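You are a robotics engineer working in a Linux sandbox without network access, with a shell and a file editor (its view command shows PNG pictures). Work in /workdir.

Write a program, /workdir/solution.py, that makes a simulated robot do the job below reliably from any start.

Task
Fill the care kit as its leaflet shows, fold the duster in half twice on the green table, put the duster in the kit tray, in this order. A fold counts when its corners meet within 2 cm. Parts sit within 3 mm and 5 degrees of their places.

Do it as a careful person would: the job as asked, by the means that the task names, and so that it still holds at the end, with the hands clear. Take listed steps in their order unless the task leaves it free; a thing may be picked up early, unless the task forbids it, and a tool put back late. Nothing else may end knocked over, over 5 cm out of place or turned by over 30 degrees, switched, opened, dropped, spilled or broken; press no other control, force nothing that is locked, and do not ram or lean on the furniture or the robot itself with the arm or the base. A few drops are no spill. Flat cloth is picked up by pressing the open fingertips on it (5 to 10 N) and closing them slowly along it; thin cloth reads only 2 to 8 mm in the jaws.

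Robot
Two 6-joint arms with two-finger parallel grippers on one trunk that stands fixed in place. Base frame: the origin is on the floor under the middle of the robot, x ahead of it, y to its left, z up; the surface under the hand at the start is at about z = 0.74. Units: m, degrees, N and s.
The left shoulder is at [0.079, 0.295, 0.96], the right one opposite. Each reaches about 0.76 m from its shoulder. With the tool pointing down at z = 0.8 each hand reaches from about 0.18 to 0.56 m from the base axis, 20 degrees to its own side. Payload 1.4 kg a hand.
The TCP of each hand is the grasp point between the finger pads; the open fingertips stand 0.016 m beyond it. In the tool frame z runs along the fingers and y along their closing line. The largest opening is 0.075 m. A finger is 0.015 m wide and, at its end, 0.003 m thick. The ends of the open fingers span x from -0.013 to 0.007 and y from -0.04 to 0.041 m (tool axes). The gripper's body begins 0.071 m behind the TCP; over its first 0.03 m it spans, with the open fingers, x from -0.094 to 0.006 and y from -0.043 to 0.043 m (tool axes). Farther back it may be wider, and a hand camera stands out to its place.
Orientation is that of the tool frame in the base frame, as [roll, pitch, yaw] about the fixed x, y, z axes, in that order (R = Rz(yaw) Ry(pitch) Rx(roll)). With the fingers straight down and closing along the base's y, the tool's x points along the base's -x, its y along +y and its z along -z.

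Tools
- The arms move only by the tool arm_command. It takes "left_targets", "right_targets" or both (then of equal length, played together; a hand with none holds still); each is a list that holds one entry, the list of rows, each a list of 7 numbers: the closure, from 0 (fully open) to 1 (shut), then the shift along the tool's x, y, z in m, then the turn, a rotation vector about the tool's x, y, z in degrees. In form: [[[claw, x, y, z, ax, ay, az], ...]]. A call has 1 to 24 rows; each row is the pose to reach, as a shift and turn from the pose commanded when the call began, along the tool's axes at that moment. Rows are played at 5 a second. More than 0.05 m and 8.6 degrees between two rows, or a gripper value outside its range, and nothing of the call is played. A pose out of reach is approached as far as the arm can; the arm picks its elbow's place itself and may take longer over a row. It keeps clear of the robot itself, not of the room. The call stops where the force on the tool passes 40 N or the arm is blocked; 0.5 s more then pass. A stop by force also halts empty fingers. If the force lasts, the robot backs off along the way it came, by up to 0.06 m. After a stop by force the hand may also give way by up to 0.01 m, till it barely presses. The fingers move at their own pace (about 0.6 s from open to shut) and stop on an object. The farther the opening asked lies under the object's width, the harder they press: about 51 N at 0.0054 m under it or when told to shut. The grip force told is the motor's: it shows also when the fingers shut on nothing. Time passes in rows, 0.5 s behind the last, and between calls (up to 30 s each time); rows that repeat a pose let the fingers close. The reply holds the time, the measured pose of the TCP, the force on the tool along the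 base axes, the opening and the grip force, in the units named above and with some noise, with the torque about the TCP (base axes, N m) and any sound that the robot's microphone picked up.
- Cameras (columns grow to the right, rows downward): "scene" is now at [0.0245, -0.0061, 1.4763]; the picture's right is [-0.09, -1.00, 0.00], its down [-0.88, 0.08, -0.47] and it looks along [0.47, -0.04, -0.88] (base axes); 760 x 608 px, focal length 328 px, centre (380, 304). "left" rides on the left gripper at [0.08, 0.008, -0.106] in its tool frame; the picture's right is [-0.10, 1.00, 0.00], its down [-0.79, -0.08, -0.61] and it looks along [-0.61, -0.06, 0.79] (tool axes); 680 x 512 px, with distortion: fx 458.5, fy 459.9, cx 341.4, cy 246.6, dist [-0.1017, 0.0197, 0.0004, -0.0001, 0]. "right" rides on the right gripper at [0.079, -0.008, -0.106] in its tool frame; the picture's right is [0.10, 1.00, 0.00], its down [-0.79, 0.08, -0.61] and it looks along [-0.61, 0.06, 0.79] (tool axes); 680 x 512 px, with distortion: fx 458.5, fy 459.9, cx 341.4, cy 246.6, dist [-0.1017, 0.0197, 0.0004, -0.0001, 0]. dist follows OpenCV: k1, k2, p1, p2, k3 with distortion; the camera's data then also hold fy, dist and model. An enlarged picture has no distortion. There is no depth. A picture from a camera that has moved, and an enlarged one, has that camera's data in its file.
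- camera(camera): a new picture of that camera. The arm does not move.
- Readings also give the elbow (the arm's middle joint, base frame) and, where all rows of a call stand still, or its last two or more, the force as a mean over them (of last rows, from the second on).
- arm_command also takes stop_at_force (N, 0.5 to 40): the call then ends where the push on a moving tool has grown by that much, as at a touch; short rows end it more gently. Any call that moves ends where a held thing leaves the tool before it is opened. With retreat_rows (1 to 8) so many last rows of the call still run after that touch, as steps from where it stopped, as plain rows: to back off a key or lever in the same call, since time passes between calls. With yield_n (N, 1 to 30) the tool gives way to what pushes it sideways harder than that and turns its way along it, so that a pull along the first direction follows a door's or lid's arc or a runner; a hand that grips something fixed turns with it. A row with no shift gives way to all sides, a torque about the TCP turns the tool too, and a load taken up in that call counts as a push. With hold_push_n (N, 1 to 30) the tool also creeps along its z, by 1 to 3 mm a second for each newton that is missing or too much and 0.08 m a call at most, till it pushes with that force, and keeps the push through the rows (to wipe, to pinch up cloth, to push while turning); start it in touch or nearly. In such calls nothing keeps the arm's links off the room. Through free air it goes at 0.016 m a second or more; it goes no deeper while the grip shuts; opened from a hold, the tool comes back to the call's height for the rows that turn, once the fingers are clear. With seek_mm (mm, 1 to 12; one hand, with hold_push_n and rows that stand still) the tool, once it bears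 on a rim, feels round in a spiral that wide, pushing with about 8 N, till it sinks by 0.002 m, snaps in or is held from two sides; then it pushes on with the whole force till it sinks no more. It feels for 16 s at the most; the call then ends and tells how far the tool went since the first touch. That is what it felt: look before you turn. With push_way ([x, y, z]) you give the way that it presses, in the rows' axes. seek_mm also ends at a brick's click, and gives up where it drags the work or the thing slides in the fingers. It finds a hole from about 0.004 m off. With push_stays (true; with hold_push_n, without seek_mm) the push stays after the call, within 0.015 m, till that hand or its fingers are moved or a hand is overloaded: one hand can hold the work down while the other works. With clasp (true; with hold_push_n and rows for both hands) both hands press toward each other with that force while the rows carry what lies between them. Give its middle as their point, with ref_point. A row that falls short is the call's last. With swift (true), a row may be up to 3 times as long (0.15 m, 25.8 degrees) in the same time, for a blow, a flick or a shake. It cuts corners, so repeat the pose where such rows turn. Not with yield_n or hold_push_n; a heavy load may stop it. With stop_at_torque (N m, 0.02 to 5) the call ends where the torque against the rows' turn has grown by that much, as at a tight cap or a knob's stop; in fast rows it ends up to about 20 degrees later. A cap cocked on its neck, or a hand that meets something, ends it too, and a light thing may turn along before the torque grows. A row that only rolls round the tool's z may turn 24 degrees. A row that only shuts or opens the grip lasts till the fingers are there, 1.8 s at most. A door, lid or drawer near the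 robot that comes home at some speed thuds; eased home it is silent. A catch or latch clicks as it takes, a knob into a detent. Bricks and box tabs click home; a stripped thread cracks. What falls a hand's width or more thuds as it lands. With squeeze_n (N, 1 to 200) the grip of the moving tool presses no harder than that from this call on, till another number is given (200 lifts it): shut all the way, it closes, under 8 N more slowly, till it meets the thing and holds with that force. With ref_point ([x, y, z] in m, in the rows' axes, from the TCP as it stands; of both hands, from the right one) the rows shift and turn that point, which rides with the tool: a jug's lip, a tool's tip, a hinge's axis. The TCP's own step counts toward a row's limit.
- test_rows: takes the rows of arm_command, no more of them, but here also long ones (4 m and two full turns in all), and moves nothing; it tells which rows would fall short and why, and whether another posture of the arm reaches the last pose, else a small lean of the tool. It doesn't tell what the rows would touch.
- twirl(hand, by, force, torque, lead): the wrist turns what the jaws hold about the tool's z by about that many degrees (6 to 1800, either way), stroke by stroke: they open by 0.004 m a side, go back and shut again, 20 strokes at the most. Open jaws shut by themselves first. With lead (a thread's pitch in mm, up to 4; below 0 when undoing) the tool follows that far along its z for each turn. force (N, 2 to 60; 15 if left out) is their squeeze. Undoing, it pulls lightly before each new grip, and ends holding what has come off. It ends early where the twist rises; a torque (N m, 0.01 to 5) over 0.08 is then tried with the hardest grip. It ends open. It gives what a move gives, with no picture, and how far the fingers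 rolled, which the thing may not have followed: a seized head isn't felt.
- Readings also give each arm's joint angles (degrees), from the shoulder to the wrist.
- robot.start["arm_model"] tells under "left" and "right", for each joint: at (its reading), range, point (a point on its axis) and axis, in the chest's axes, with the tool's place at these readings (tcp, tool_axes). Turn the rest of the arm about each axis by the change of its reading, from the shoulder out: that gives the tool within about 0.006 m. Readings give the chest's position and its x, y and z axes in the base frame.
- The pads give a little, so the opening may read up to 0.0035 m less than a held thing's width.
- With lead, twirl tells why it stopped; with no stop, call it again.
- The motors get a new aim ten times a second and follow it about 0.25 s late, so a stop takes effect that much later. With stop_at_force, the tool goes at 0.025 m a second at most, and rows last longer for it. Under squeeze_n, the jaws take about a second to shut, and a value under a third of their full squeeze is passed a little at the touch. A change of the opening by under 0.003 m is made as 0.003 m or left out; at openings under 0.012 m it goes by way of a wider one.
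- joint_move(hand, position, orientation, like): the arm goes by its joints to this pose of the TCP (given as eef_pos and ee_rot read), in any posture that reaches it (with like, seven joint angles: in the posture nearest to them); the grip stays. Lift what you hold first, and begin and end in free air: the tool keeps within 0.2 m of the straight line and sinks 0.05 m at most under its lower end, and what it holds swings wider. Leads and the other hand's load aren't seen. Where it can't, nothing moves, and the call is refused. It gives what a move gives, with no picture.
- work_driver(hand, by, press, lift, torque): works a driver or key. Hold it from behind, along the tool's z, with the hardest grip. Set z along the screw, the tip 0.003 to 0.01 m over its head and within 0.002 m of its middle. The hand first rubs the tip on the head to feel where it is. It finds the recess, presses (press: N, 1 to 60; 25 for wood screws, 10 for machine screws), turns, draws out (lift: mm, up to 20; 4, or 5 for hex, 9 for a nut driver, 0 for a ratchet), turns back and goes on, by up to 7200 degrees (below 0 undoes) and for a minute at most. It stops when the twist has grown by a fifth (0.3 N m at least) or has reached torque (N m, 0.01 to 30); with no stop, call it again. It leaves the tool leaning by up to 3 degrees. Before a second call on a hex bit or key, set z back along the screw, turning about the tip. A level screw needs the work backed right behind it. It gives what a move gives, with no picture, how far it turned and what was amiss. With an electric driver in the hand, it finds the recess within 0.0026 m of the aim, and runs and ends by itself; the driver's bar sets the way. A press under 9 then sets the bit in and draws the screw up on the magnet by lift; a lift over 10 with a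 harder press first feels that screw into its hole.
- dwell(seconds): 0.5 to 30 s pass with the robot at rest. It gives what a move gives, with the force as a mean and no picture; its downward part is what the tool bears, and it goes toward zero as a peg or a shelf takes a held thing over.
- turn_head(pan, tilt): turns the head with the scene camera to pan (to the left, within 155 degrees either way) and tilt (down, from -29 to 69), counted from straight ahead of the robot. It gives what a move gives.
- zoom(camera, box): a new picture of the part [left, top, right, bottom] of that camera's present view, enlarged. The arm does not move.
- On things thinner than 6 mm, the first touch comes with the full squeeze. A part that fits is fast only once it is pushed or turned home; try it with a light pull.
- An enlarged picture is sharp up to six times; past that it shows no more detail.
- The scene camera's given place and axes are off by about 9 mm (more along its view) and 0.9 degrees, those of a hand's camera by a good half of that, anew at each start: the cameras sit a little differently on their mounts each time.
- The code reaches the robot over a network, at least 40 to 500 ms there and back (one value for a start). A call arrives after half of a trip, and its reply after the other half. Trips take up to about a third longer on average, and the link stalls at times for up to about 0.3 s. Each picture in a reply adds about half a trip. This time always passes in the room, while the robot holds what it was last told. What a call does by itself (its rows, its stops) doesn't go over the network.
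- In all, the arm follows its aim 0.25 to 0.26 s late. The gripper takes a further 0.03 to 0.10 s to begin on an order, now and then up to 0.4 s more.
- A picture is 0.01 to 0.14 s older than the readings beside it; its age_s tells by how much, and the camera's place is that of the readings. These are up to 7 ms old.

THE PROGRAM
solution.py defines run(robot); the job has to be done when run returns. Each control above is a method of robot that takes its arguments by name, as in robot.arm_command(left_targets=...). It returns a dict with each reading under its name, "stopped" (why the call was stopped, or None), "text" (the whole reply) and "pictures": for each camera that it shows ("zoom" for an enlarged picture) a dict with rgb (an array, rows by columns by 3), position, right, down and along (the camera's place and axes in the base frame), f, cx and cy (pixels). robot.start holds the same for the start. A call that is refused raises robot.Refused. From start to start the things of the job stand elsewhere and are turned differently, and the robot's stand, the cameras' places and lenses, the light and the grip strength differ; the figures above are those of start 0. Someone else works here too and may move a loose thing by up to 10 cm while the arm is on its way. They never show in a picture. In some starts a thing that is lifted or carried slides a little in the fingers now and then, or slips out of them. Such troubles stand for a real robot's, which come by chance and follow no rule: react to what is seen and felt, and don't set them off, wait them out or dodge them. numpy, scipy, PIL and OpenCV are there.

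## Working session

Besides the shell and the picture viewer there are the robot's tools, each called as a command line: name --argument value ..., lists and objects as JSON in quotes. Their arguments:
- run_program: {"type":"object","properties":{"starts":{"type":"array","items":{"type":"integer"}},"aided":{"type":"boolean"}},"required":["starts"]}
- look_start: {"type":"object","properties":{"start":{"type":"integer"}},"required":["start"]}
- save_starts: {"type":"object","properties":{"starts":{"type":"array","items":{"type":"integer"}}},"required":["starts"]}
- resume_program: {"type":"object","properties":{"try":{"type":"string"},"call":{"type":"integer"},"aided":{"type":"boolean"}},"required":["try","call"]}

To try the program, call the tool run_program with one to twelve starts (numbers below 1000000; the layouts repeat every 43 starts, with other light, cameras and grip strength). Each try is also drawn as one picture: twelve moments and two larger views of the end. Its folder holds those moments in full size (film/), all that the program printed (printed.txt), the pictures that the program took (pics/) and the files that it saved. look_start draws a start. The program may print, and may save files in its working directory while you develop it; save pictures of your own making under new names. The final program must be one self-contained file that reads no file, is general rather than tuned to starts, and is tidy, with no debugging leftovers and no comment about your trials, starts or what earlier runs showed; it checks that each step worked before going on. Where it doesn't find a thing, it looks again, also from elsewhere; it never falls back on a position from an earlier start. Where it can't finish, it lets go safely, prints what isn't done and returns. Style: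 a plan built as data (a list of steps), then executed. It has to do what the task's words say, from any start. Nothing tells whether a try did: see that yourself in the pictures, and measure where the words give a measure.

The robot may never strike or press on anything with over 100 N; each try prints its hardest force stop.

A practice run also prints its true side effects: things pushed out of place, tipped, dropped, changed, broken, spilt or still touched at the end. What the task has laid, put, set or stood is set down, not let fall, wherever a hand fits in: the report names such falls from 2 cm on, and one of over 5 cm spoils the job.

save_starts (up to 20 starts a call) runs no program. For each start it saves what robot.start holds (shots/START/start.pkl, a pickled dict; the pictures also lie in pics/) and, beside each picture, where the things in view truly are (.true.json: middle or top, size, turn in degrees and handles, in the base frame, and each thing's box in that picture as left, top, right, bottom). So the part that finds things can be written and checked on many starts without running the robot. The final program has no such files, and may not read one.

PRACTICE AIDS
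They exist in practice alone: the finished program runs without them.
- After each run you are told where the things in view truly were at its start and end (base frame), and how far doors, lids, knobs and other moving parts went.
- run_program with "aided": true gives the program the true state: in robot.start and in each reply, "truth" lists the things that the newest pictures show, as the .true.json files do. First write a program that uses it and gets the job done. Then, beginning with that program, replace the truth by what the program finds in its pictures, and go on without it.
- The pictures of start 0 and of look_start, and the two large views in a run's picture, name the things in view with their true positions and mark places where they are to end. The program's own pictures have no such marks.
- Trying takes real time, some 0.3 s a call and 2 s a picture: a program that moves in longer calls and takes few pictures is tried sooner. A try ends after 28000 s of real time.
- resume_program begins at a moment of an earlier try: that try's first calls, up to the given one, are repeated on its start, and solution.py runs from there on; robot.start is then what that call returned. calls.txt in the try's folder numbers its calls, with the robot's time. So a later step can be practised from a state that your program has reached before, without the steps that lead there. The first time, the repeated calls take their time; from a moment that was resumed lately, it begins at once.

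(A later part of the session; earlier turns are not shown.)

```bash
cd /workdir && cat src/i_cloth.py src/g_cell.py
```

```text
# ---------------------------------------------------------------- handling cloth

TIP = np.array([0.005, 0.0, 0.016])
AHEAD, LEFT = np.eye(3)[:2]

# A pinch: the opening and the push that it begins with, and the opening at which the push is eased. At an edge also:
# how far outside it one finger stands, how much higher the other, down to which opening that step is kept,
# and by what share of the closing the hand moves in.
Pinch = namedtuple("Pinch", "opening force ease_at outside rise level_to advance", defaults=[0.0, 0.0, 0.0, 0.03, 0.0])


def toward(degrees):
    return about_z(degrees)[:, 0]


def hand_at(tip, heading, lean, tilt=0.0):
    """The pose with the fingertips at a place. Tilt swings the tips to the left of the heading."""
    return placing(TIP, tip, turned(toward(heading) * np.radians(tilt)) @ attitude(heading, lean))


def roomiest(cell, arm, poses):
    """Of poses in order of preference, the first that leaves room for the hand and its arm, else the best."""
    best = -np.inf, None
    for pose in poses:
        room = min(room_for(arm, pose), clearance(cell, pose.outward(HAND)))
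        best = max(best, (room, pose), key=lambda option: option[0])
        if room > 0.006:
            break
    if best[0] < 0.006: print('   tight', mm(best[0])) #D
    if best[0] < -0.012:
        raise Trouble(f"the duster lies where the {arm.name} hand has no room")
    return best[1]


def level_hand(cell, arm, tip, heading, lean, turns=0):
    """A pose with a level closing line, as near to this heading and lean as there is room for."""
    options = sorted((more + 1.3 * abs(turn), more, turn) for more in range(0, 39 - lean, 3) for turn in range(-turns, turns + 1, 5))
    return roomiest(cell, arm, (hand_at(tip, heading + turn, lean + more) for _, more, turn in options))


def facing(cell, middle, across, half, lean, tilt):
    """Both hands facing each other, their tips swung ahead by as near to the tilt as each has room for."""
    swings = sorted(range(-45, 46, 3), key=lambda swing: abs(swing - tilt))
    return {arm: roomiest(cell, arm, (hand_at(middle + across * half * arm.side, bearing(-across * arm.side), lean, swing * arm.side)
                                      for swing in swings)) for arm in cell.arms}


def follow(cell, way, step):
    if not cell.move({arm: [poses[arm] for poses in way] for arm in way[0]}, step, limp=True):
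        raise Trouble(f"a hand was stopped: {cell.stopped}")


def press(cell, rows, force):
    down = np.mean([arm.reading.axes.T @ -UP for arm in rows], 0)
    if not cell.play(rows, limp=True, hold_push_n=force, push_way=down.tolist()):
        raise Trouble(f"a hand was stopped: {cell.stopped}")


def edge_pose(cell, arm, edge, inward, heading, lean, grip):
    """The pose to pinch all layers at a point of an edge: one finger stands on the table outside it, the other on the cloth."""
    tip = at_height(edge + inward * (grip.opening / 2 - grip.outside), TABLE_Z + grip.rise / 2)
    return level_hand(cell, arm, tip, heading, lean).turned_about(tip, turned(np.cross(inward, UP) * grip.rise / grip.opening))


def hover(cell, poses, opening):
    """Brings the fingertips from anywhere to a little above their poses, and sees that the duster is still there."""
    cell.grip(list(poses), opening)
    for arm, pose in poses.items():
        cell.travel(arm, arm.drawn_in(pose.shifted(-pose.axes[:, 2] * 0.06)))
    follow(cell, [{arm: pose.shifted(UP * 0.028) for arm, pose in poses.items()}], 0.012)
    points, tangents = cell.rim
    view = cell.from_head(points.mean(0), 0.27)
    bare = sample(greenness(view), view.project(points + np.cross(UP, tangents) * 0.008)[None]).mean()
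    print('   bare', round(float(bare), 3)) #D
    if bare > 0.12:
        raise Trouble("the duster is no longer where it was")


def touch(cell, poses):
    low = {arm: pose.shifted(UP * 0.005) for arm, pose in poses.items()}
    follow(cell, [{arm: pose.shifted(UP * 0.015) for arm, pose in low.items()}, low], 0.012)
    cell.settle(low)


def bear_down(cell, arms, force):
    """Lowers the hands by small steps until each of them presses with a force."""
    for count in range(24):
        missing = {arm: force - arm.force[2] for arm in arms if abs(force - arm.force[2]) > 1.5}
        if not missing:
            print('   bore', count, [a.force.round().tolist() for a in arms]) #D
            return
        cell.play({arm: [(arm.reading.shifted(-UP * 0.00017 * newtons), arm.opening)] for arm, newtons in missing.items()})
    raise Trouble("the fingertips did not come to press on the duster")


def pinch(cell, poses, grip, inward=np.zeros(3), outward=np.zeros(3)):
    """Presses the open fingertips on the cloth and closes them slowly along it.

    At an edge the hands move in as they close, so the finger on the cloth drags little, and they keep the other on the table.
    """
    def row(arm, width):
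        closed = grip.opening - width
        turn = turned(np.cross(inward, UP) * grip.rise * (1 / max(width, grip.level_to) - 1 / grip.opening))
        shift = inward * grip.advance * closed + outward * arm.side * min(1.0, 2 * closed / grip.opening)
        return arm.reading.turned_about(arm.reading.outward(TIP), turn).shifted(shift + UP * 0.003 * (width < grip.ease_at)), width

    touch(cell, poses)
    bear_down(cell, poses, grip.force)
    openings = np.r_[np.linspace(grip.opening, 0, int(grip.opening / 0.0036) + 1)[1:], 0.0, 0.0]
    cell.play({arm: [row(arm, width) for width in openings] for arm in poses}, limp=True)
    print('   pinch', [(ints(a.pose.outward(TIP) - p.outward(TIP)), mm(a.width), round(a.squeeze), round(a.force[2])) for a, p in poses.items()]) #D


def holds_cloth(arm):
    return 0.001 < arm.width < 0.014


def check_hold(arms):
    for arm in arms:
        if not holds_cloth(arm):
            raise Trouble(f"the duster is not in the {arm.name} hand")


def let_go(cell, arms, opening, way):
    """Opens a little, and takes the fingers off the cloth along the given shifts."""
    cell.grip(arms, opening, int(opening / 0.005), limp=True)
    follow(cell, [{arm: arm.drawn_in(arm.pose.shifted(shift - arm.pose.axes[:, 2] * back)) for arm in arms} for back, shift in way], 0.008)


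def withdraw(cell, arms):
    """Takes empty hands up, apart and aside."""
    apart = unit(flat(cell.left.pose.at - cell.right.pose.at)) * 0.03 + LEFT * 0.05
    follow(cell, [{arm: arm.drawn_in(arm.pose.shifted(UP * 0.03 + apart * arm.side * (len(arms) - 1))) for arm in arms}], 0.03)
    cell.park_both()


def slide(cell, way, opening):
    """Presses fingertips lightly on the cloth and takes them along a way, which all its layers follow."""
    hover(cell, way[0], opening)
    touch(cell, way[0])
    press(cell, {arm: [(arm.reading, opening)] * 7 for arm in way[0]}, 3)
    sunk_by = {arm: UP * (arm.pose.outward(TIP) - pose.outward(TIP)) for arm, pose in way[0].items()}
    press(cell, {arm: [(arm.aim(poses[arm].shifted(shift)), opening) for poses in way[1:] + way[-1:] * 2]
                 for arm, shift in sunk_by.items()}, 3)
    follow(cell, [{arm: arm.pose.shifted(UP * 0.04) for arm in sunk_by}], 0.01)
    withdraw(cell, list(sunk_by))


def lie_of_duster(cell):
    """The duster as last seen: its corners, its middle, the way across it to the left and the way along it."""
    corners = duster_corners(cell.rim)
    across = unit(flat(corners[0] + corners[3] - corners[1] - corners[2]))
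    along = unit(flat(corners[2] + corners[3] - corners[0] - corners[1]))
    return corners, at_height(corners.mean(0), TABLE_Z), across, along


def has_shape(cell, length, width):
    """Whether the duster was last seen to fill a rectangle of these shares of its side."""
    outline = (cell.rim[0][:, :2] * 1000).astype(np.float32)
    sides = np.sort(cv2.minAreaRect(outline)[1])[::-1]
    excess = sides / 1000 - np.array([length, width]) * DUSTER_SIDE
    print('   shape', length, width, ints(excess), round(cv2.contourArea(outline) / sides.prod(), 2)) #D
    return np.abs(excess).max() < 0.03 and cv2.contourArea(outline) > 0.84 * sides.prod()


def rim_point(cell, at, inward):
    """Where a line through a point enters the duster's outline."""
    points = cell.rim[0] - at
    return at_height(at + inward * (points[np.abs(points @ np.cross(UP, inward)) < 0.01] @ inward).min(), TABLE_Z)


def glance(cell, arm):
    """Looks with a hand's camera. Returns a function that tells of spots on the table: 1 duster, 0 bare, NaN hidden."""
    def cover(spots):
        pixels = view.project(spots)
        return np.where(view.shows(pixels), sample(image, pixels)[..., 0], np.nan)

    view = cell.from_hand(arm)
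    view = view.placed(*arm.camera(view, arm.bias))
    warm = np.maximum(np.clip((view.tones[..., 1] - view.tones[..., 2] - 0.15) / 0.1, 0, 1), view.smooth[..., 0] > 250)
    image = np.where(arm.free_of_hand(view) > 0.5, warm, np.nan).astype(np.float32)
    return cover


def grid(at, first, first_range, second, second_range, pitch=0.001):
    a, b = (np.arange(*span, pitch) for span in (first_range, second_range))
    return at_height(at, DUSTER_Z) + a[:, None, None] * first + b[:, None] * second


def edge_seen(cover, near, inward, reach=0.025):
    """Where a line through a point is seen to enter the duster, or None."""
    spots = grid(near, inward, (-reach, reach), np.cross(UP, inward), (-0.002, 0.0021), 0.0005)
    shown = cover(spots).mean(1)
    steps = np.flatnonzero((shown[:-1] < 0.5) & (shown[1:] >= 0.5))
    return spots[steps[0]:steps[0] + 2].mean((0, 1)) if len(steps) else None


def corner_seen(cover, near, first, second, reach):
    """The duster's corner that points between two directions."""
    spots = grid(near, first, (-reach, reach), second, (-reach, reach))
    spots = spots[largest_patch(cover(spots) > 0.5)]
    if len(spots) > 100:
        corner = spots[(spots @ (first + second)).argmax()]
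        if cover(grid(corner, first, (0.003, 0.006), second, (0.003, 0.006))).mean() < 0.2:
            return corner
    raise Trouble("the duster's corner was not seen")

# ---------------------------------------------------------------- the workplace

HEAD_TILT = 54
HEAD_WAYS = (0, HEAD_TILT), (0, HEAD_TILT + 8), (10, HEAD_TILT), (-10, HEAD_TILT)
# Where each hand looks at the duster from: ahead and outward of its middle, height, turn and lean.
SIGHTS = ((-0.10, 0.04, 0.97, 0, 0), (-0.03, 0.0, 0.93, 35, 10), (-0.14, 0.10, 0.89, 0, 28), (0.03, 0.10, 0.90, -30, 20),
          (0.08, 0.03, 0.88, 0, 30), (-0.06, -0.10, 0.88, 0, 14), (-0.10, 0.02, 0.88, -35, 4))


class Cell(Body):
    """The robot with what it knows of its table."""

    def __init__(self, robot):
        super().__init__(robot)
        self.head = self.table = self.rim = self.tray = self.leaflet = None
        self.parts, self.seated, self.loads = {}, set(), {}
        self.mount, self.casts = np.zeros(6), {}

    def from_head(self, at=None, half_width=0.28):
        """A picture from the head, whole or enlarged about a point."""
        box = None
        if at is not None:
            half = np.array([1.0, 0.8]) * half_width * 1000 * self.head.pixels_per_mm(at)
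            middle = np.clip(self.head.project(at), half, self.head.size - half)
            box = np.r_[middle - half, middle + half]
        return View(self.picture("scene", box), self.casts["scene"]).nudged(self.mount)

    def from_hand(self, arm, box=None):
        """A picture from a hand at rest, in the place that its readings give."""
        self.call("dwell", seconds=0.5)
        picture = self.picture(arm.name, box)
        if self.casts.get(arm.name) is None and box is None:
            self.casts[arm.name] = colour_cast(View(picture))
        return View(picture, self.casts.get(arm.name))

    def survey_table(self):
        self.park_both()
        for pan, tilt in HEAD_WAYS:
            self.call("turn_head", pan=pan, tilt=tilt)
            picture = self.picture("scene")
            self.casts["scene"] = colour_cast(View(picture))
            self.head, self.mount = View(picture, self.casts["scene"]), np.zeros(6)
            place = find_rectangle(self.head, greenness(self.head), TABLE_SIZE, TABLE_Z, 20)
            if place is None:
                continue
            close = [self.from_head(at_height(place, TABLE_Z) + (x, y, 0)) for x in (-0.16, 0.16) for y in (0.25, -0.25)]
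            table, mount, matching = fit_table(self.head, close, place)
            if matching > 120:
                self.table, self.mount, self.head = table, mount, self.head.nudged(mount)
                return
        raise Trouble("the green table was not found")

    def looks_round(self):
        """Gives the caller a first look and then further ones, each with the head turned another way."""
        self.park_both()
        yield
        for pan, tilt in HEAD_WAYS[::-1]:
            self.call("turn_head", pan=pan, tilt=tilt)
            self.head = self.from_head()
            yield

    def survey_duster(self):
        for _ in self.looks_round():
            rough = duster_rim(self.from_head())
            rim = rough and duster_rim(self.from_head(rough[0].mean(0), 0.27))
            if rim is not None:
                self.rim = rim
                return
        raise Trouble("the duster was not found")

    def unhidden(self, view, free=None, but=None):
        """The mask without the pixels that known parts cover."""
        free = np.ones(view.size[::-1], np.float32) if free is None else free
        for part, pose in self.parts.items():
            if part is not but and (pose.at - view.eye) @ view.axes[:, 2] > 0.05:
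                free = masked(view, free, part_points(part, pose), 2)
        return free

    def survey_tray(self):
        """Finds the tray, and with it the parts that sit in it. Returns a close picture of it."""
        for _ in self.looks_round():
            wide = self.from_head(at_height(self.table, TABLE_Z), 0.55)
            rough = find_rectangle(wide, (1 - greenness(wide)) * (1 - yellowness(wide)), TRAY_SIZE, BLOCK_TOP, 44)
            if rough is None:
                continue
            view = self.from_head(at_height(rough, BLOCK_TOP) + (0.02, 0, 0), 0.2)
            self.parts = {part: standing(hole_floor(rough, part)) for part in self.seated}
            tray = fit_tray(view, rough, self.unhidden(view))
            if tray is not None:
                self.tray, self.leaflet = tray, leaflet_end(wide, self.table)
                self.parts = {part: standing(hole_floor(tray, part)) for part in self.seated}
                return view
        raise Trouble("the kit tray was not found")

    def sits_in_hole(self, view, part):
        hole = hole_floor(self.tray, part)
        pose = find_part(view, sunk(part), spots_round(hole, 0.014, 0.014, 0.001), self.unhidden(view, but=part))
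        print('   sits', part.name, pose is not None and mm(pose.at - hole)) #D
        return pose is not None and norm(pose.at - hole) < 0.0045

    def search(self, view, part, free=None, fallen=False):
        """Looks for a part in a picture, on the table and in the tray."""
        spots = spots_round(at_height(self.table, TABLE_Z), *TABLE_SIZE / 2, 0.003 if fallen else 0.002)
        in_tray = level_pose(self.tray).inward(spots)
        on_tray = (np.abs(in_tray[:, :2]) < TRAY_SIZE / 2).all(1)
        spots[on_tray, 2] = np.where(in_tray[on_tray, 0] > BLOCK_FRONT, BLOCK_TOP, TRAY_FLOOR)
        room = (spots[:, 1] > self.leaflet) | (spots[:, 0] < self.table[0] + 0.09)
        for other, pose in self.parts.items():
            room &= norm((spots - pose.at)[:, :2]) > other.drums[0][0] + part.drums[0][0] - 0.004
        attitudes = [about_z(turn) @ ON_ITS_SIDE for turn in range(0, 360, 12)] if fallen else [UPRIGHT]
        pose = find_part(view, part, spots[room] + UP * part.drums[0][0] * fallen, self.unhidden(view, free), attitudes)
        if pose is not None:
            self.parts[part] = pose

    def views_of_table(self):
        """Ever closer pictures of the table, from the head and then from the hands, each with its mask."""
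        middle = at_height(self.table, TABLE_Z)
        for x, y, half_width in ((-0.05, 0.22, 0.37), (-0.12, -0.2, 0.28), (-0.14, 0.2, 0.3), (0.1, 0.28, 0.26)):
            yield self.from_head(middle + (x, y, 0), half_width), None
        for arm, x, y in ((self.left, -0.2, 0.3), (self.left, 0.0, 0.3), (self.left, -0.2, 0.05), (self.right, -0.2, -0.2)):
            self.travel(arm, arm.drawn_in(Pose(middle + (x - 0.08, y, 0.23), attitude(0, 0))))
            view = self.sight(arm)[0]
            free = arm.free_of_hand(view)
            self.park(arm)
            yield view, free

    def survey_kit(self, wanted):
        """Finds tray, duster and parts anew; for a wanted part that doesn't show, looks again from elsewhere."""
        if self.sits_in_hole(self.survey_tray(), wanted):
            self.seated.add(wanted)
            self.parts[wanted] = standing(hole_floor(self.tray, wanted))
            return
        self.survey_duster()
        for count, (view, free) in enumerate(self.views_of_table()):
            for part in PARTS:
                if part not in self.parts:
                    self.search(view, part, free)
            if wanted not in self.parts and count:
                self.search(view, wanted, free, fallen=True)
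            if wanted in self.parts:
                return
        raise Trouble(f"the {wanted.name} was not found on the table")

    def landmarks(self, eye):
        points, tangents = table_edges(self.table)
        open_side = (points[:, 0] < self.table[0]) | (points[:, 1] > self.table[1] + 0.2)
        edges = [self.rim, (points[open_side], tangents[open_side])]
        return joined(edges if self.tray is None else edges + [tray_edges(self.tray)])

    def sight(self, arm, edges=None, carried=None):
        """A picture from a hand in its true place, and the tool's pose by the known edges in it, or None."""
        def fit(view, prior):
            free = self.unhidden(view, arm.free_of_hand(view))
            if carried is not None:
                free = masked(view, free, carried, 6)
            return fit_edges(view, prior, edges or self.landmarks(view.eye), free)

        seen = arm.learn(self.from_hand(arm), fit)
        keep(self, arm, *seen) #D
        return seen

    def find_fingertips(self, arm):
        middle = self.rim[0].mean(0)
        for height, back in ((0.88, 0.08), (0.91, 0.1), (0.86, 0.04)):
            self.travel(arm, leaning(arm, np.zeros(3), at_height(middle - back * unit(flat(middle - arm.base)), height)))
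            view = self.from_hand(arm, (150, 66, 530, 352))
            pixels = fingertip_pixels(view, view.project(arm.reading.outward(TIP_CORNERS)))
            if pixels is not None:
                return arm.learn_tips(view, pixels)
        raise Trouble(f"the {arm.name} fingertips could not be made out")

    def calibrate(self, arm):
        self.survey_duster()
        self.grip([arm], WIDEST)
        self.find_fingertips(arm)
        middle, seen = flat(self.rim[0].mean(0)), 0
        for ahead, outward, height, turn, lean in SIGHTS:
            pose = leaning(arm, np.zeros(3), middle + (ahead, outward * arm.side, height), turn * arm.side, lean)
            if pose is not None:
                self.travel(arm, pose)
                seen += self.sight(arm)[1] is not None
        self.park(arm)
        arm.calibrated = seen >= 4
```

```bash
cd /workdir; for r in 100 101 102 103 104 105 106 107 108; do for d in runs/${r}_start*; do [ -f $d/log.txt ] && echo "$r ${d##*start} $(grep -h 'FOLD2\|nipped\|across top\|TRAY' $d/log.txt | sed 's/ sides.*//; s/top [0-9]* //' | awk '{printf "%s %s %s | ", $1, $3, $4}' | sed 's/\],\[[^|]*|/] |/g')"; done; done 2>/dev/null
```

```text
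100 9 
101 9 
102 9 
103 9 
104 0 
105 0 
106 0 
106 10 
106 14 
106 22 
106 28 
106 9 
107 0 
107 10 
107 14 
107 22 
107 28 
107 9 
108 0 
108 10 
108 14 
108 22 
108 28 
108 9 
```

```bash
cd /workdir && for r in 081 082 083 084 085 086 087 109; do for d in runs/${r}_start*; do [ -f $d/log.txt ] && echo "$r ${d##*start} $(grep -h 'FOLD2\|nipped\|across top\|TRAY' $d/log.txt | sed 's/ sides.*//; s/top [0-9]* //' | sed 's/\],\[.*/]/' | tr '\n' '|')"; done; done 2>/dev/null; cat src/e_arm.py
```

```text
081 14   nipped S 14.5 [[7,6,-5]|
082 14   nipped S 21.7 [[9,14,-6]|
083 14   nipped S 16.9 [[6,14,-3]|
084 14   nipped S 39.5 [[-5,35,-3]|
085 22 
086 22 
087 0   FOLD2 S 56.6 [[-26,36,0]|  nipped S 68.0 [[-34,47,0]|  across S 79.0 [[-42,57,-14]|  TRAY S 72.1 [[-45,53,0]|
087 10   FOLD2 S 7.3 [[4,1,-3]|  nipped S 10.2 [[3,8,-3]|  across S 9.3 [[0,5,-3]|  TRAY S 9.9 [[-1,9,-4]|
087 14   FOLD2 S 11.5 [[4,-3,-6]|  nipped S 15.3 [[10,1,-3]|  across S 8.1 [[3,-1,-6]|  TRAY S 7.2 [[3,1,-4]|
087 22   FOLD2 S 19.0 [[5,-14,-2]|  nipped S 9.7 [[5,0,-3]|  across S 5.8 [[-1,3,-3]|  TRAY S 8.4 [[1,-3,-3]|
087 28   FOLD2 S 11.2 [[2,-7,-5]|  nipped S 11.0 [[7,0,-4]|  across S 8.8 [[-5,6,-4]|  TRAY S 9.4 [[-3,8,-4]|
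087 9   FOLD2 S 31.5 [[13,-3,-5]|  nipped S 33.8 [[18,12,-6]|  nipped S 58.3 [[-8,31,-13]|  nipped S 52.1 [[-10,27,-7]|    stow(c); print(shape(c)); T=level_pose(c.tray); state(c,'TRAY',T.outward(COMPARTMENT),.17); P=T.inward(c.rim[0])-COMPARTMENT; print('  in tray',ints(P.min(0)[:2]),ints(P.max(0)[:2]))|
109 0   FOLD2 S 9.1 [[2,-4,-6]|  nipped S 10.7 [[5,3,-6]|  across S 7.3 [[-2,5,-5]|  TRAY S 7.3 [[-2,5,-5]|
109 10   FOLD2 S 9.7 [[4,-5,-4]|  nipped S 14.9 [[-3,14,-4]|  across S 26.1 [[-12,23,-3]|  TRAY S 24.2 [[-11,21,-5]|
109 14   FOLD2 S 13.5 [[6,3,-5]|  nipped S 20.0 [[9,14,-3]|  across S 18.4 [[2,18,-3]|  TRAY S 15.3 [[4,12,-5]|
109 22   FOLD2 S 11.0 [[4,-1,-9]|  nipped S 13.6 [[6,7,-7]|  across S 9.7 [[3,6,-7]|  TRAY S 12.4 [[4,7,-9]|
109 28   FOLD2 S 10.0 [[4,-6,-3]|  nipped S 10.2 [[8,1,-3]|  across S 7.8 [[-2,5,-4]|  TRAY S 8.6 [[-1,6,-3]|
109 9   FOLD2 S 11.4 [[4,0,-3]|  nipped S 10.5 [[1,7,-2]|  across S 14.0 [[-7,12,-2]|  TRAY S 15.1 [[-7,13,-3]|

# ---------------------------------------------------------------- the arms

WIDEST = 0.075
WRIST = np.array([-0.044, 0.0, -0.1663])
UPPER_ARM, FOREARM, WRIST_LINK, SHOULDER_OUT = 0.264, 0.2522, 0.074, 0.02
FINGERTIP = np.array([0.003, 0.0, 0.016])
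TIP_CORNERS = np.array([[0.005, -0.0392, 0.016], [0.005, 0.0392, 0.016]])
# A finger's sections from its tip back: z, thickness, and x of its two edges.
FINGER = np.array([[0.016, 0.0035, -0.004, 0.006], [0.011, 0.0045, -0.011, 0.006],
                   [-0.010, 0.0085, -0.030, 0.006], [-0.054, 0.025, -0.074, 0.006], [-0.071, 0.027, -0.094, 0.006]])

# What the readings leave out, and how large each part of it may be.
JOINTS, SAG, BASE_SHIFT, BASE_TURN, LINKS, MOUNT = (slice(a, b) for a, b in
                                                    ((0, 6), (6, 9), (9, 12), (12, 15), (15, 18), (18, 24)))
BIAS_SPREAD = np.r_[0.012, 0.025, 0.025, 0.045, 0.035, 0.035, 0.035, 0.06, 0.1,
                    0.014, 0.01, 0.005, 0.007, 0.014, 0.007, [0.002] * 3, [0.004] * 3, [0.007] * 3]
DRIFT = np.diag(np.r_[BIAS_SPREAD[:MOUNT.start] * 0.025, np.zeros(6)] ** 2)
PLAY = np.diag(np.r_[[0.0006] * 3, [0.002] * 3] ** 2)


def finger_points(opening, side):
    """Points all over one finger, in the tool frame."""
    z = np.r_[np.arange(0.016, -0.02, -0.004), np.arange(-0.02, -0.072, -0.0085)]
    thick, back, front = (np.interp(-z, -FINGER[:, 0], column) for column in FINGER.T[1:])
    return np.vstack([np.c_[back + (front - back) * a, side * (opening / 2 + thick * b), z]
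                      for a in np.linspace(0, 1, 6) for b in (0, 1)])


def box_points(low, high, pitch=0.012):
    return np.stack(np.meshgrid(*(np.linspace(a, b, 2 + int((b - a) / pitch)) for a, b in zip(low, high))), -1).reshape(-1, 3)


HAND = np.vstack([box_points((-0.094, -0.05, -0.101), (0.006, 0.05, -0.071), 0.015),
                  box_points((0.068, -0.028, -0.137), (0.108, 0.028, -0.097), 0.01),
                  box_points((0.0, -0.02, -0.16), (0.07, 0.02, -0.11), 0.02),
                  box_points((-0.075, -0.035, -0.2), (-0.01, 0.035, -0.1), 0.02)])


class Arm:
    """One arm. Its readings are some degrees off, so it learns their bias from what its camera sees."""

    def __init__(self, name, start):
        self.name, self.side = name, 1 if name == "left" else -1
        self.base = np.array([0.06, 0.3 * self.side, 0.96])
        self.bias, self.doubt = np.zeros(len(BIAS_SPREAD)), np.diag(BIAS_SPREAD ** 2)
        self.opening, self.calibrated = WIDEST, False
        self.update(start)

    def update(self, reply):
        angles = reply[self.name + "_ee_rot"]
        self.reading = Pose(np.array(reply[self.name + "_eef_pos"], float),
                            Rotation.from_euler("xyz", angles, degrees=True).as_matrix())
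        self.width, self.squeeze = reply[self.name + "_gripper_width"], reply[self.name + "_grasp_force"]
        self.force = np.array(reply[self.name + "_ft_force"], float)

    def skeleton(self, reading):
        """Shoulder, elbow, the two wrist joints, and the axis that the arm bends about."""
        wrist = reading.outward(WRIST)
        ahead = unit(flat(wrist - self.base))
        across = np.cross(UP, ahead)
        pitch = wrist - WRIST_LINK * unit(reading.axes[:, 2] - across * (reading.axes[:, 2] @ across))
        shoulder = self.base + SHOULDER_OUT * ahead
        span, line = norm(pitch - shoulder), unit(pitch - shoulder)
        along = (span ** 2 + UPPER_ARM ** 2 - FOREARM ** 2) / (2 * span)
        elbow = shoulder + line * along + np.cross(line, across) * np.sqrt(max(UPPER_ARM ** 2 - along ** 2, 0.0))
        return shoulder, elbow, pitch, wrist, across

    def true(self, reading, bias=None):
        """Where the tool is when it reads so."""
        bias = self.bias if bias is None else bias
        *chain, across = self.skeleton(reading)
        links = unit(np.diff(chain, axis=0))
        axes = UP, across, across, across, np.cross(across, links[2]), reading.axes[:, 2]
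        weight = reading.outward([-0.03, 0.0, -0.11])
        turns = bias[JOINTS].copy()
        turns[1:4] += bias[SAG] * ((weight - chain[:3]) @ np.cross(across, UP))
        pose = reading.shifted(bias[LINKS] @ links)
        for point, axis, turn in reversed(list(zip([self.base, *chain, chain[3]], axes, turns))):
            pose = pose.turned_about(point, turned(axis * turn))
        return pose.turned_about(self.base, turned(bias[BASE_TURN])).shifted(bias[BASE_SHIFT])

    def aim(self, pose):
        """What the tool has to read to be at a pose."""
        reading = pose
        for _ in range(3):
            got = self.true(reading)
            reading = Pose(reading.at + pose.at - got.at, pose.axes @ got.axes.T @ reading.axes)
        return reading

    @property
    def pose(self):
        return self.true(self.reading)

    def leeway(self, pose):
        """How far a pose is inside the arm's limits, a degree of a joint counting as 2 mm. Below 0 it is outside."""
        reading = self.aim(pose)
        shoulder, elbow, pitch, wrist, across = self.skeleton(reading)
        link, forearm, span = unit(wrist - pitch), unit(pitch - elbow), norm(pitch - shoulder)
        bend = np.degrees(np.arctan2(np.cross(forearm, link) @ across, forearm @ link))
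        roll = np.degrees(np.arccos(np.clip(reading.axes[:, 0] @ np.cross(across, link), -1, 1)))
        return min(UPPER_ARM + FOREARM - span, span - 0.13, norm(flat(wrist - self.base)) - 0.09,
                   0.002 * (88 - abs(bend - 13.8)), 0.002 * (118 - roll))

    def reaches(self, pose, spare=0.01):
        return self.leeway(pose) > spare

    def drawn_in(self, pose):
        """The pose, moved toward the arm's base as far as its reach requires."""
        inward = unit(flat(self.base - pose.at))
        nearer = (pose.shifted(inward * way) for way in np.arange(0, 0.2, 0.004))
        return next((p for p in nearer if self.reaches(p)), pose)

    def heading_to(self, point):
        return bearing(point - self.base)

    def camera(self, view, bias):
        """Where the camera was that took a picture at the present reading."""
        tool = self.true(self.reading, bias)
        axes = tool.axes @ turned(bias[MOUNT][3:]) @ self.reading.axes.T @ view.axes
        return Pose(tool.outward(self.reading.inward(view.eye) + bias[MOUNT][:3]), axes)

    def free_of_hand(self, view):
        """1 where the picture shows the room, 0 where it may show the hand itself."""
        free, pose = np.ones(view.size[::-1], np.float32), self.pose
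        shapes = [finger_points(self.width, side) for side in (-1, 1)]
        for shape in shapes + [box_points((-0.09, -0.068, -0.085), (0.008, 0.068, -0.062))]:
            free = masked(view, free, pose.outward(shape), 3 * view.pixels_per_mm(pose.at))
        return free

    def learn_tips(self, view, pixels):
        """Takes in where the corners of the open fingertips appear in a picture."""
        def residuals(bias):
            corners = self.true(self.reading, bias).outward(TIP_CORNERS)
            return (view.placed(*self.camera(view, bias)).project(corners) - pixels).ravel()

        for scale in (40.0, 8.0):
            bias = solve(residuals, self.bias, self.bias, self.doubt, scale, 8)[0]
        self.bias, self.doubt = solve(residuals, bias, self.bias, self.doubt, 1.5)

    def learn(self, view, fit):
        """Takes in a picture of known things. Returns it in its true place, and the tool's pose by it, or None.

        `fit` gets the picture where it should be and the covariance of that; it returns a nudge and its covariance.
        """
        expected = self.camera(view, self.bias)
        self.doubt = self.doubt + DRIFT
        tool = self.pose #D
        slope = slopes(lambda bias: expected.gap(self.camera(view, bias)), self.bias, np.eye(len(self.bias)) * 0.01) / 0.01
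        prior = slope @ self.doubt @ slope.T + PLAY
        found = fit(view.placed(*expected), prior)
        if found is None or found[0] @ np.linalg.solve(prior, found[0]) > 100:
            print('   learn', self.name, 'FAILED', found is not None and mm(found[0])) #D
            return view.placed(*expected), None
        gain = self.doubt @ slope.T @ np.linalg.inv(prior)
        self.bias = self.bias + gain @ found[0]
        self.doubt = self.doubt - gain @ (prior - found[1]) @ gain.T
        seen, expected = view.placed(*expected).nudged(found[0]), self.camera(view, self.bias)
        print('   learn', self.name, mm(self.pose.at - tool.at), mm(Pose(seen.eye, seen.axes).carrying(expected.own(self.pose)).at - self.pose.at)) #D
        return seen, Pose(seen.eye, seen.axes).carrying(expected.own(self.pose))


# ---------------------------------------------------------------- moving and looking

ROWS_A_CALL = 24
TRAVEL_Z = 0.88


def row_count(start, end, step, degrees):
    gap = start.gap(end)
    return int(max(norm(gap[:3]) / step, np.degrees(norm(gap[3:])) / degrees)) + 1


class Trouble(Exception):
    """Something that the job needs has not worked."""


class Body:
    """The robot's controls, in true poses."""

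    def __init__(self, robot):
        self.robot = robot
        self.left, self.right = self.arms = Arm("left", robot.start), Arm("right", robot.start)
        self.stopped = None

    def call(self, control, **arguments):
        try:
            reply = getattr(self.robot, control)(**arguments)
        except self.robot.Refused as refusal:
            raise Trouble(f"the robot refused a call: {refusal}") from None
        for arm in self.arms:
            arm.update(reply)
        self.stopped = reply["stopped"]
        return reply["text"]

    def picture(self, camera, box=None):
        if box is None:
            return self.robot.camera(camera=camera)["pictures"][camera]
        return self.robot.zoom(camera=camera, box=[int(v) for v in box])["pictures"]["zoom"]

    def play(self, rows, limp=False, **options):
        """Plays, for each arm, rows of (reading, opening). Returns whether they ran to their end.

        A limp load may seem to leave the jaws while it shifts in them; then the rows go on.
        """
        while any(rows.values()):
            limits = (0.1, 18) if options.get("swift") else (0.045, 8)
            lead_in = max(row_count(arm.reading, steps[0][0], *limits) for arm, steps in rows.items())
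            targets = {}
            for arm, steps in rows.items():
                steps[:1] = [(arm.reading.toward(steps[0][0], (i + 1) / lead_in), steps[0][1]) for i in range(lead_in)]
                gaps = [(arm.reading.gap(reading), opening) for reading, opening in steps[:ROWS_A_CALL]]
                targets[arm.name + "_targets"] = [[[float(1 - opening / WIDEST), *gap[:3].tolist(), *np.degrees(gap[3:]).tolist()]
                                                   for gap, opening in gaps]]
            last = re.search(r"stopped in row (\d+)", self.call("arm_command", **targets, **options))
            played = max(int(last[1]), 1) if last else ROWS_A_CALL
            for arm, steps in rows.items():
                arm.opening = steps[:played][-1][1]
                del steps[:played]
            if self.stopped and not (limp and "left the tool" in self.stopped):
                return False
        return True

    def rows_through(self, paths, step, degrees=6.5, before=None):
        """Rows that take each arm through its poses in straight lines, the arms in step with each other."""
        rows = before or {arm: [] for arm in paths}
        for poses in zip(*paths.values()):
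            legs = {arm: (rows[arm][-1][0] if rows[arm] else arm.reading, arm.aim(pose)) for arm, pose in zip(paths, poses)}
            count = max(row_count(a, b, step, degrees) for a, b in legs.values())
            for arm, (a, b) in legs.items():
                rows[arm] += [(a.toward(b, (i + 1) / count), arm.opening) for i in range(count)]
        return rows

    def move(self, paths, step=0.03, **options):
        return self.play(self.rows_through(paths, step), **options)

    def settle(self, poses, within=0.001, tries=3):
        """Corrects what the soft joints have left of a move. Small turns are let be, as they would unsettle the place."""
        for _ in range(tries):
            off = {}
            for arm, pose in poses.items():
                gap = arm.pose.gap(pose)
                if norm(gap[3:]) > 0.02:
                    off[arm] = [pose]
                elif norm(gap[:3]) > within:
                    off[arm] = [arm.pose._replace(at=pose.at)]
            if not off or not self.move(off, step=0.01):
                return

    def grip(self, arms, opening, rows=1, **options):
        steps = {arm: [(arm.reading, w) for w in np.linspace(arm.opening, opening, rows + 1)[1:]] for arm in arms}
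        return self.play(steps, **options)

    def travel(self, arm, pose, height=TRAVEL_Z):
        """Goes up, over everything on the table, and down to a pose. The wrist never rolls round by its back."""
        start, end = arm.pose.raised_to(height), pose.raised_to(height)
        ring = min(0.25, *(norm(flat(p.at - arm.base)) for p in (start, end)))
        swings = [arm.heading_to(p.at) for p in (start, end)]
        rolls = [(bearing(np.cross(p.axes[:, 1], UP)) - swing + 180) % 360 - 180 for p, swing in zip((start, end), swings)]
        upright = [Pose(p.at, about_z(-swing - roll) @ p.axes) for p, swing, roll in zip((start, end), swings, rolls)]
        path = []
        for share in np.linspace(0, 1, 5):
            at, axes = upright[0].toward(upright[1], share)
            at = at + unit(flat(at - arm.base)) * max(0.0, ring - norm(flat(at - arm.base)))
            path.append(arm.drawn_in(Pose(at, about_z(arm.heading_to(at) + np.interp(share, (0, 1), rolls)) @ axes)))
        rows = self.rows_through({arm: path[:1] * 2}, 0.04)
        rows = self.rows_through({arm: path[1:] + path[-1:]}, 0.08, 15, rows)
        if not self.play(self.rows_through({arm: [pose]}, 0.03, before=rows), swift=True):
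            raise Trouble(f"the {arm.name} arm was stopped on its way: {self.stopped}")

    def park(self, arm):
        """Takes an arm aside, out of the head's view of the table."""
        pose = Pose(arm.base + (0.07, 0.26 * arm.side, 0.02), attitude(75 * arm.side, 0))
        if norm(arm.pose.at - pose.at) > 0.05:
            self.travel(arm, pose)

    def park_both(self):
        for arm in sorted(self.arms, key=lambda arm: arm.pose.at[0]):
            self.park(arm)


def leaning(arm, tool_point, at, turn=0.0, least=0, most=56):
    """The least leaning pose within reach that brings a point of the tool to a place, or None."""
    for lean in range(least, most + 1, 2):
        pose = placing(tool_point, at, attitude(arm.heading_to(at) + turn, lean))
        if arm.reaches(pose):
            return pose
    return None
```

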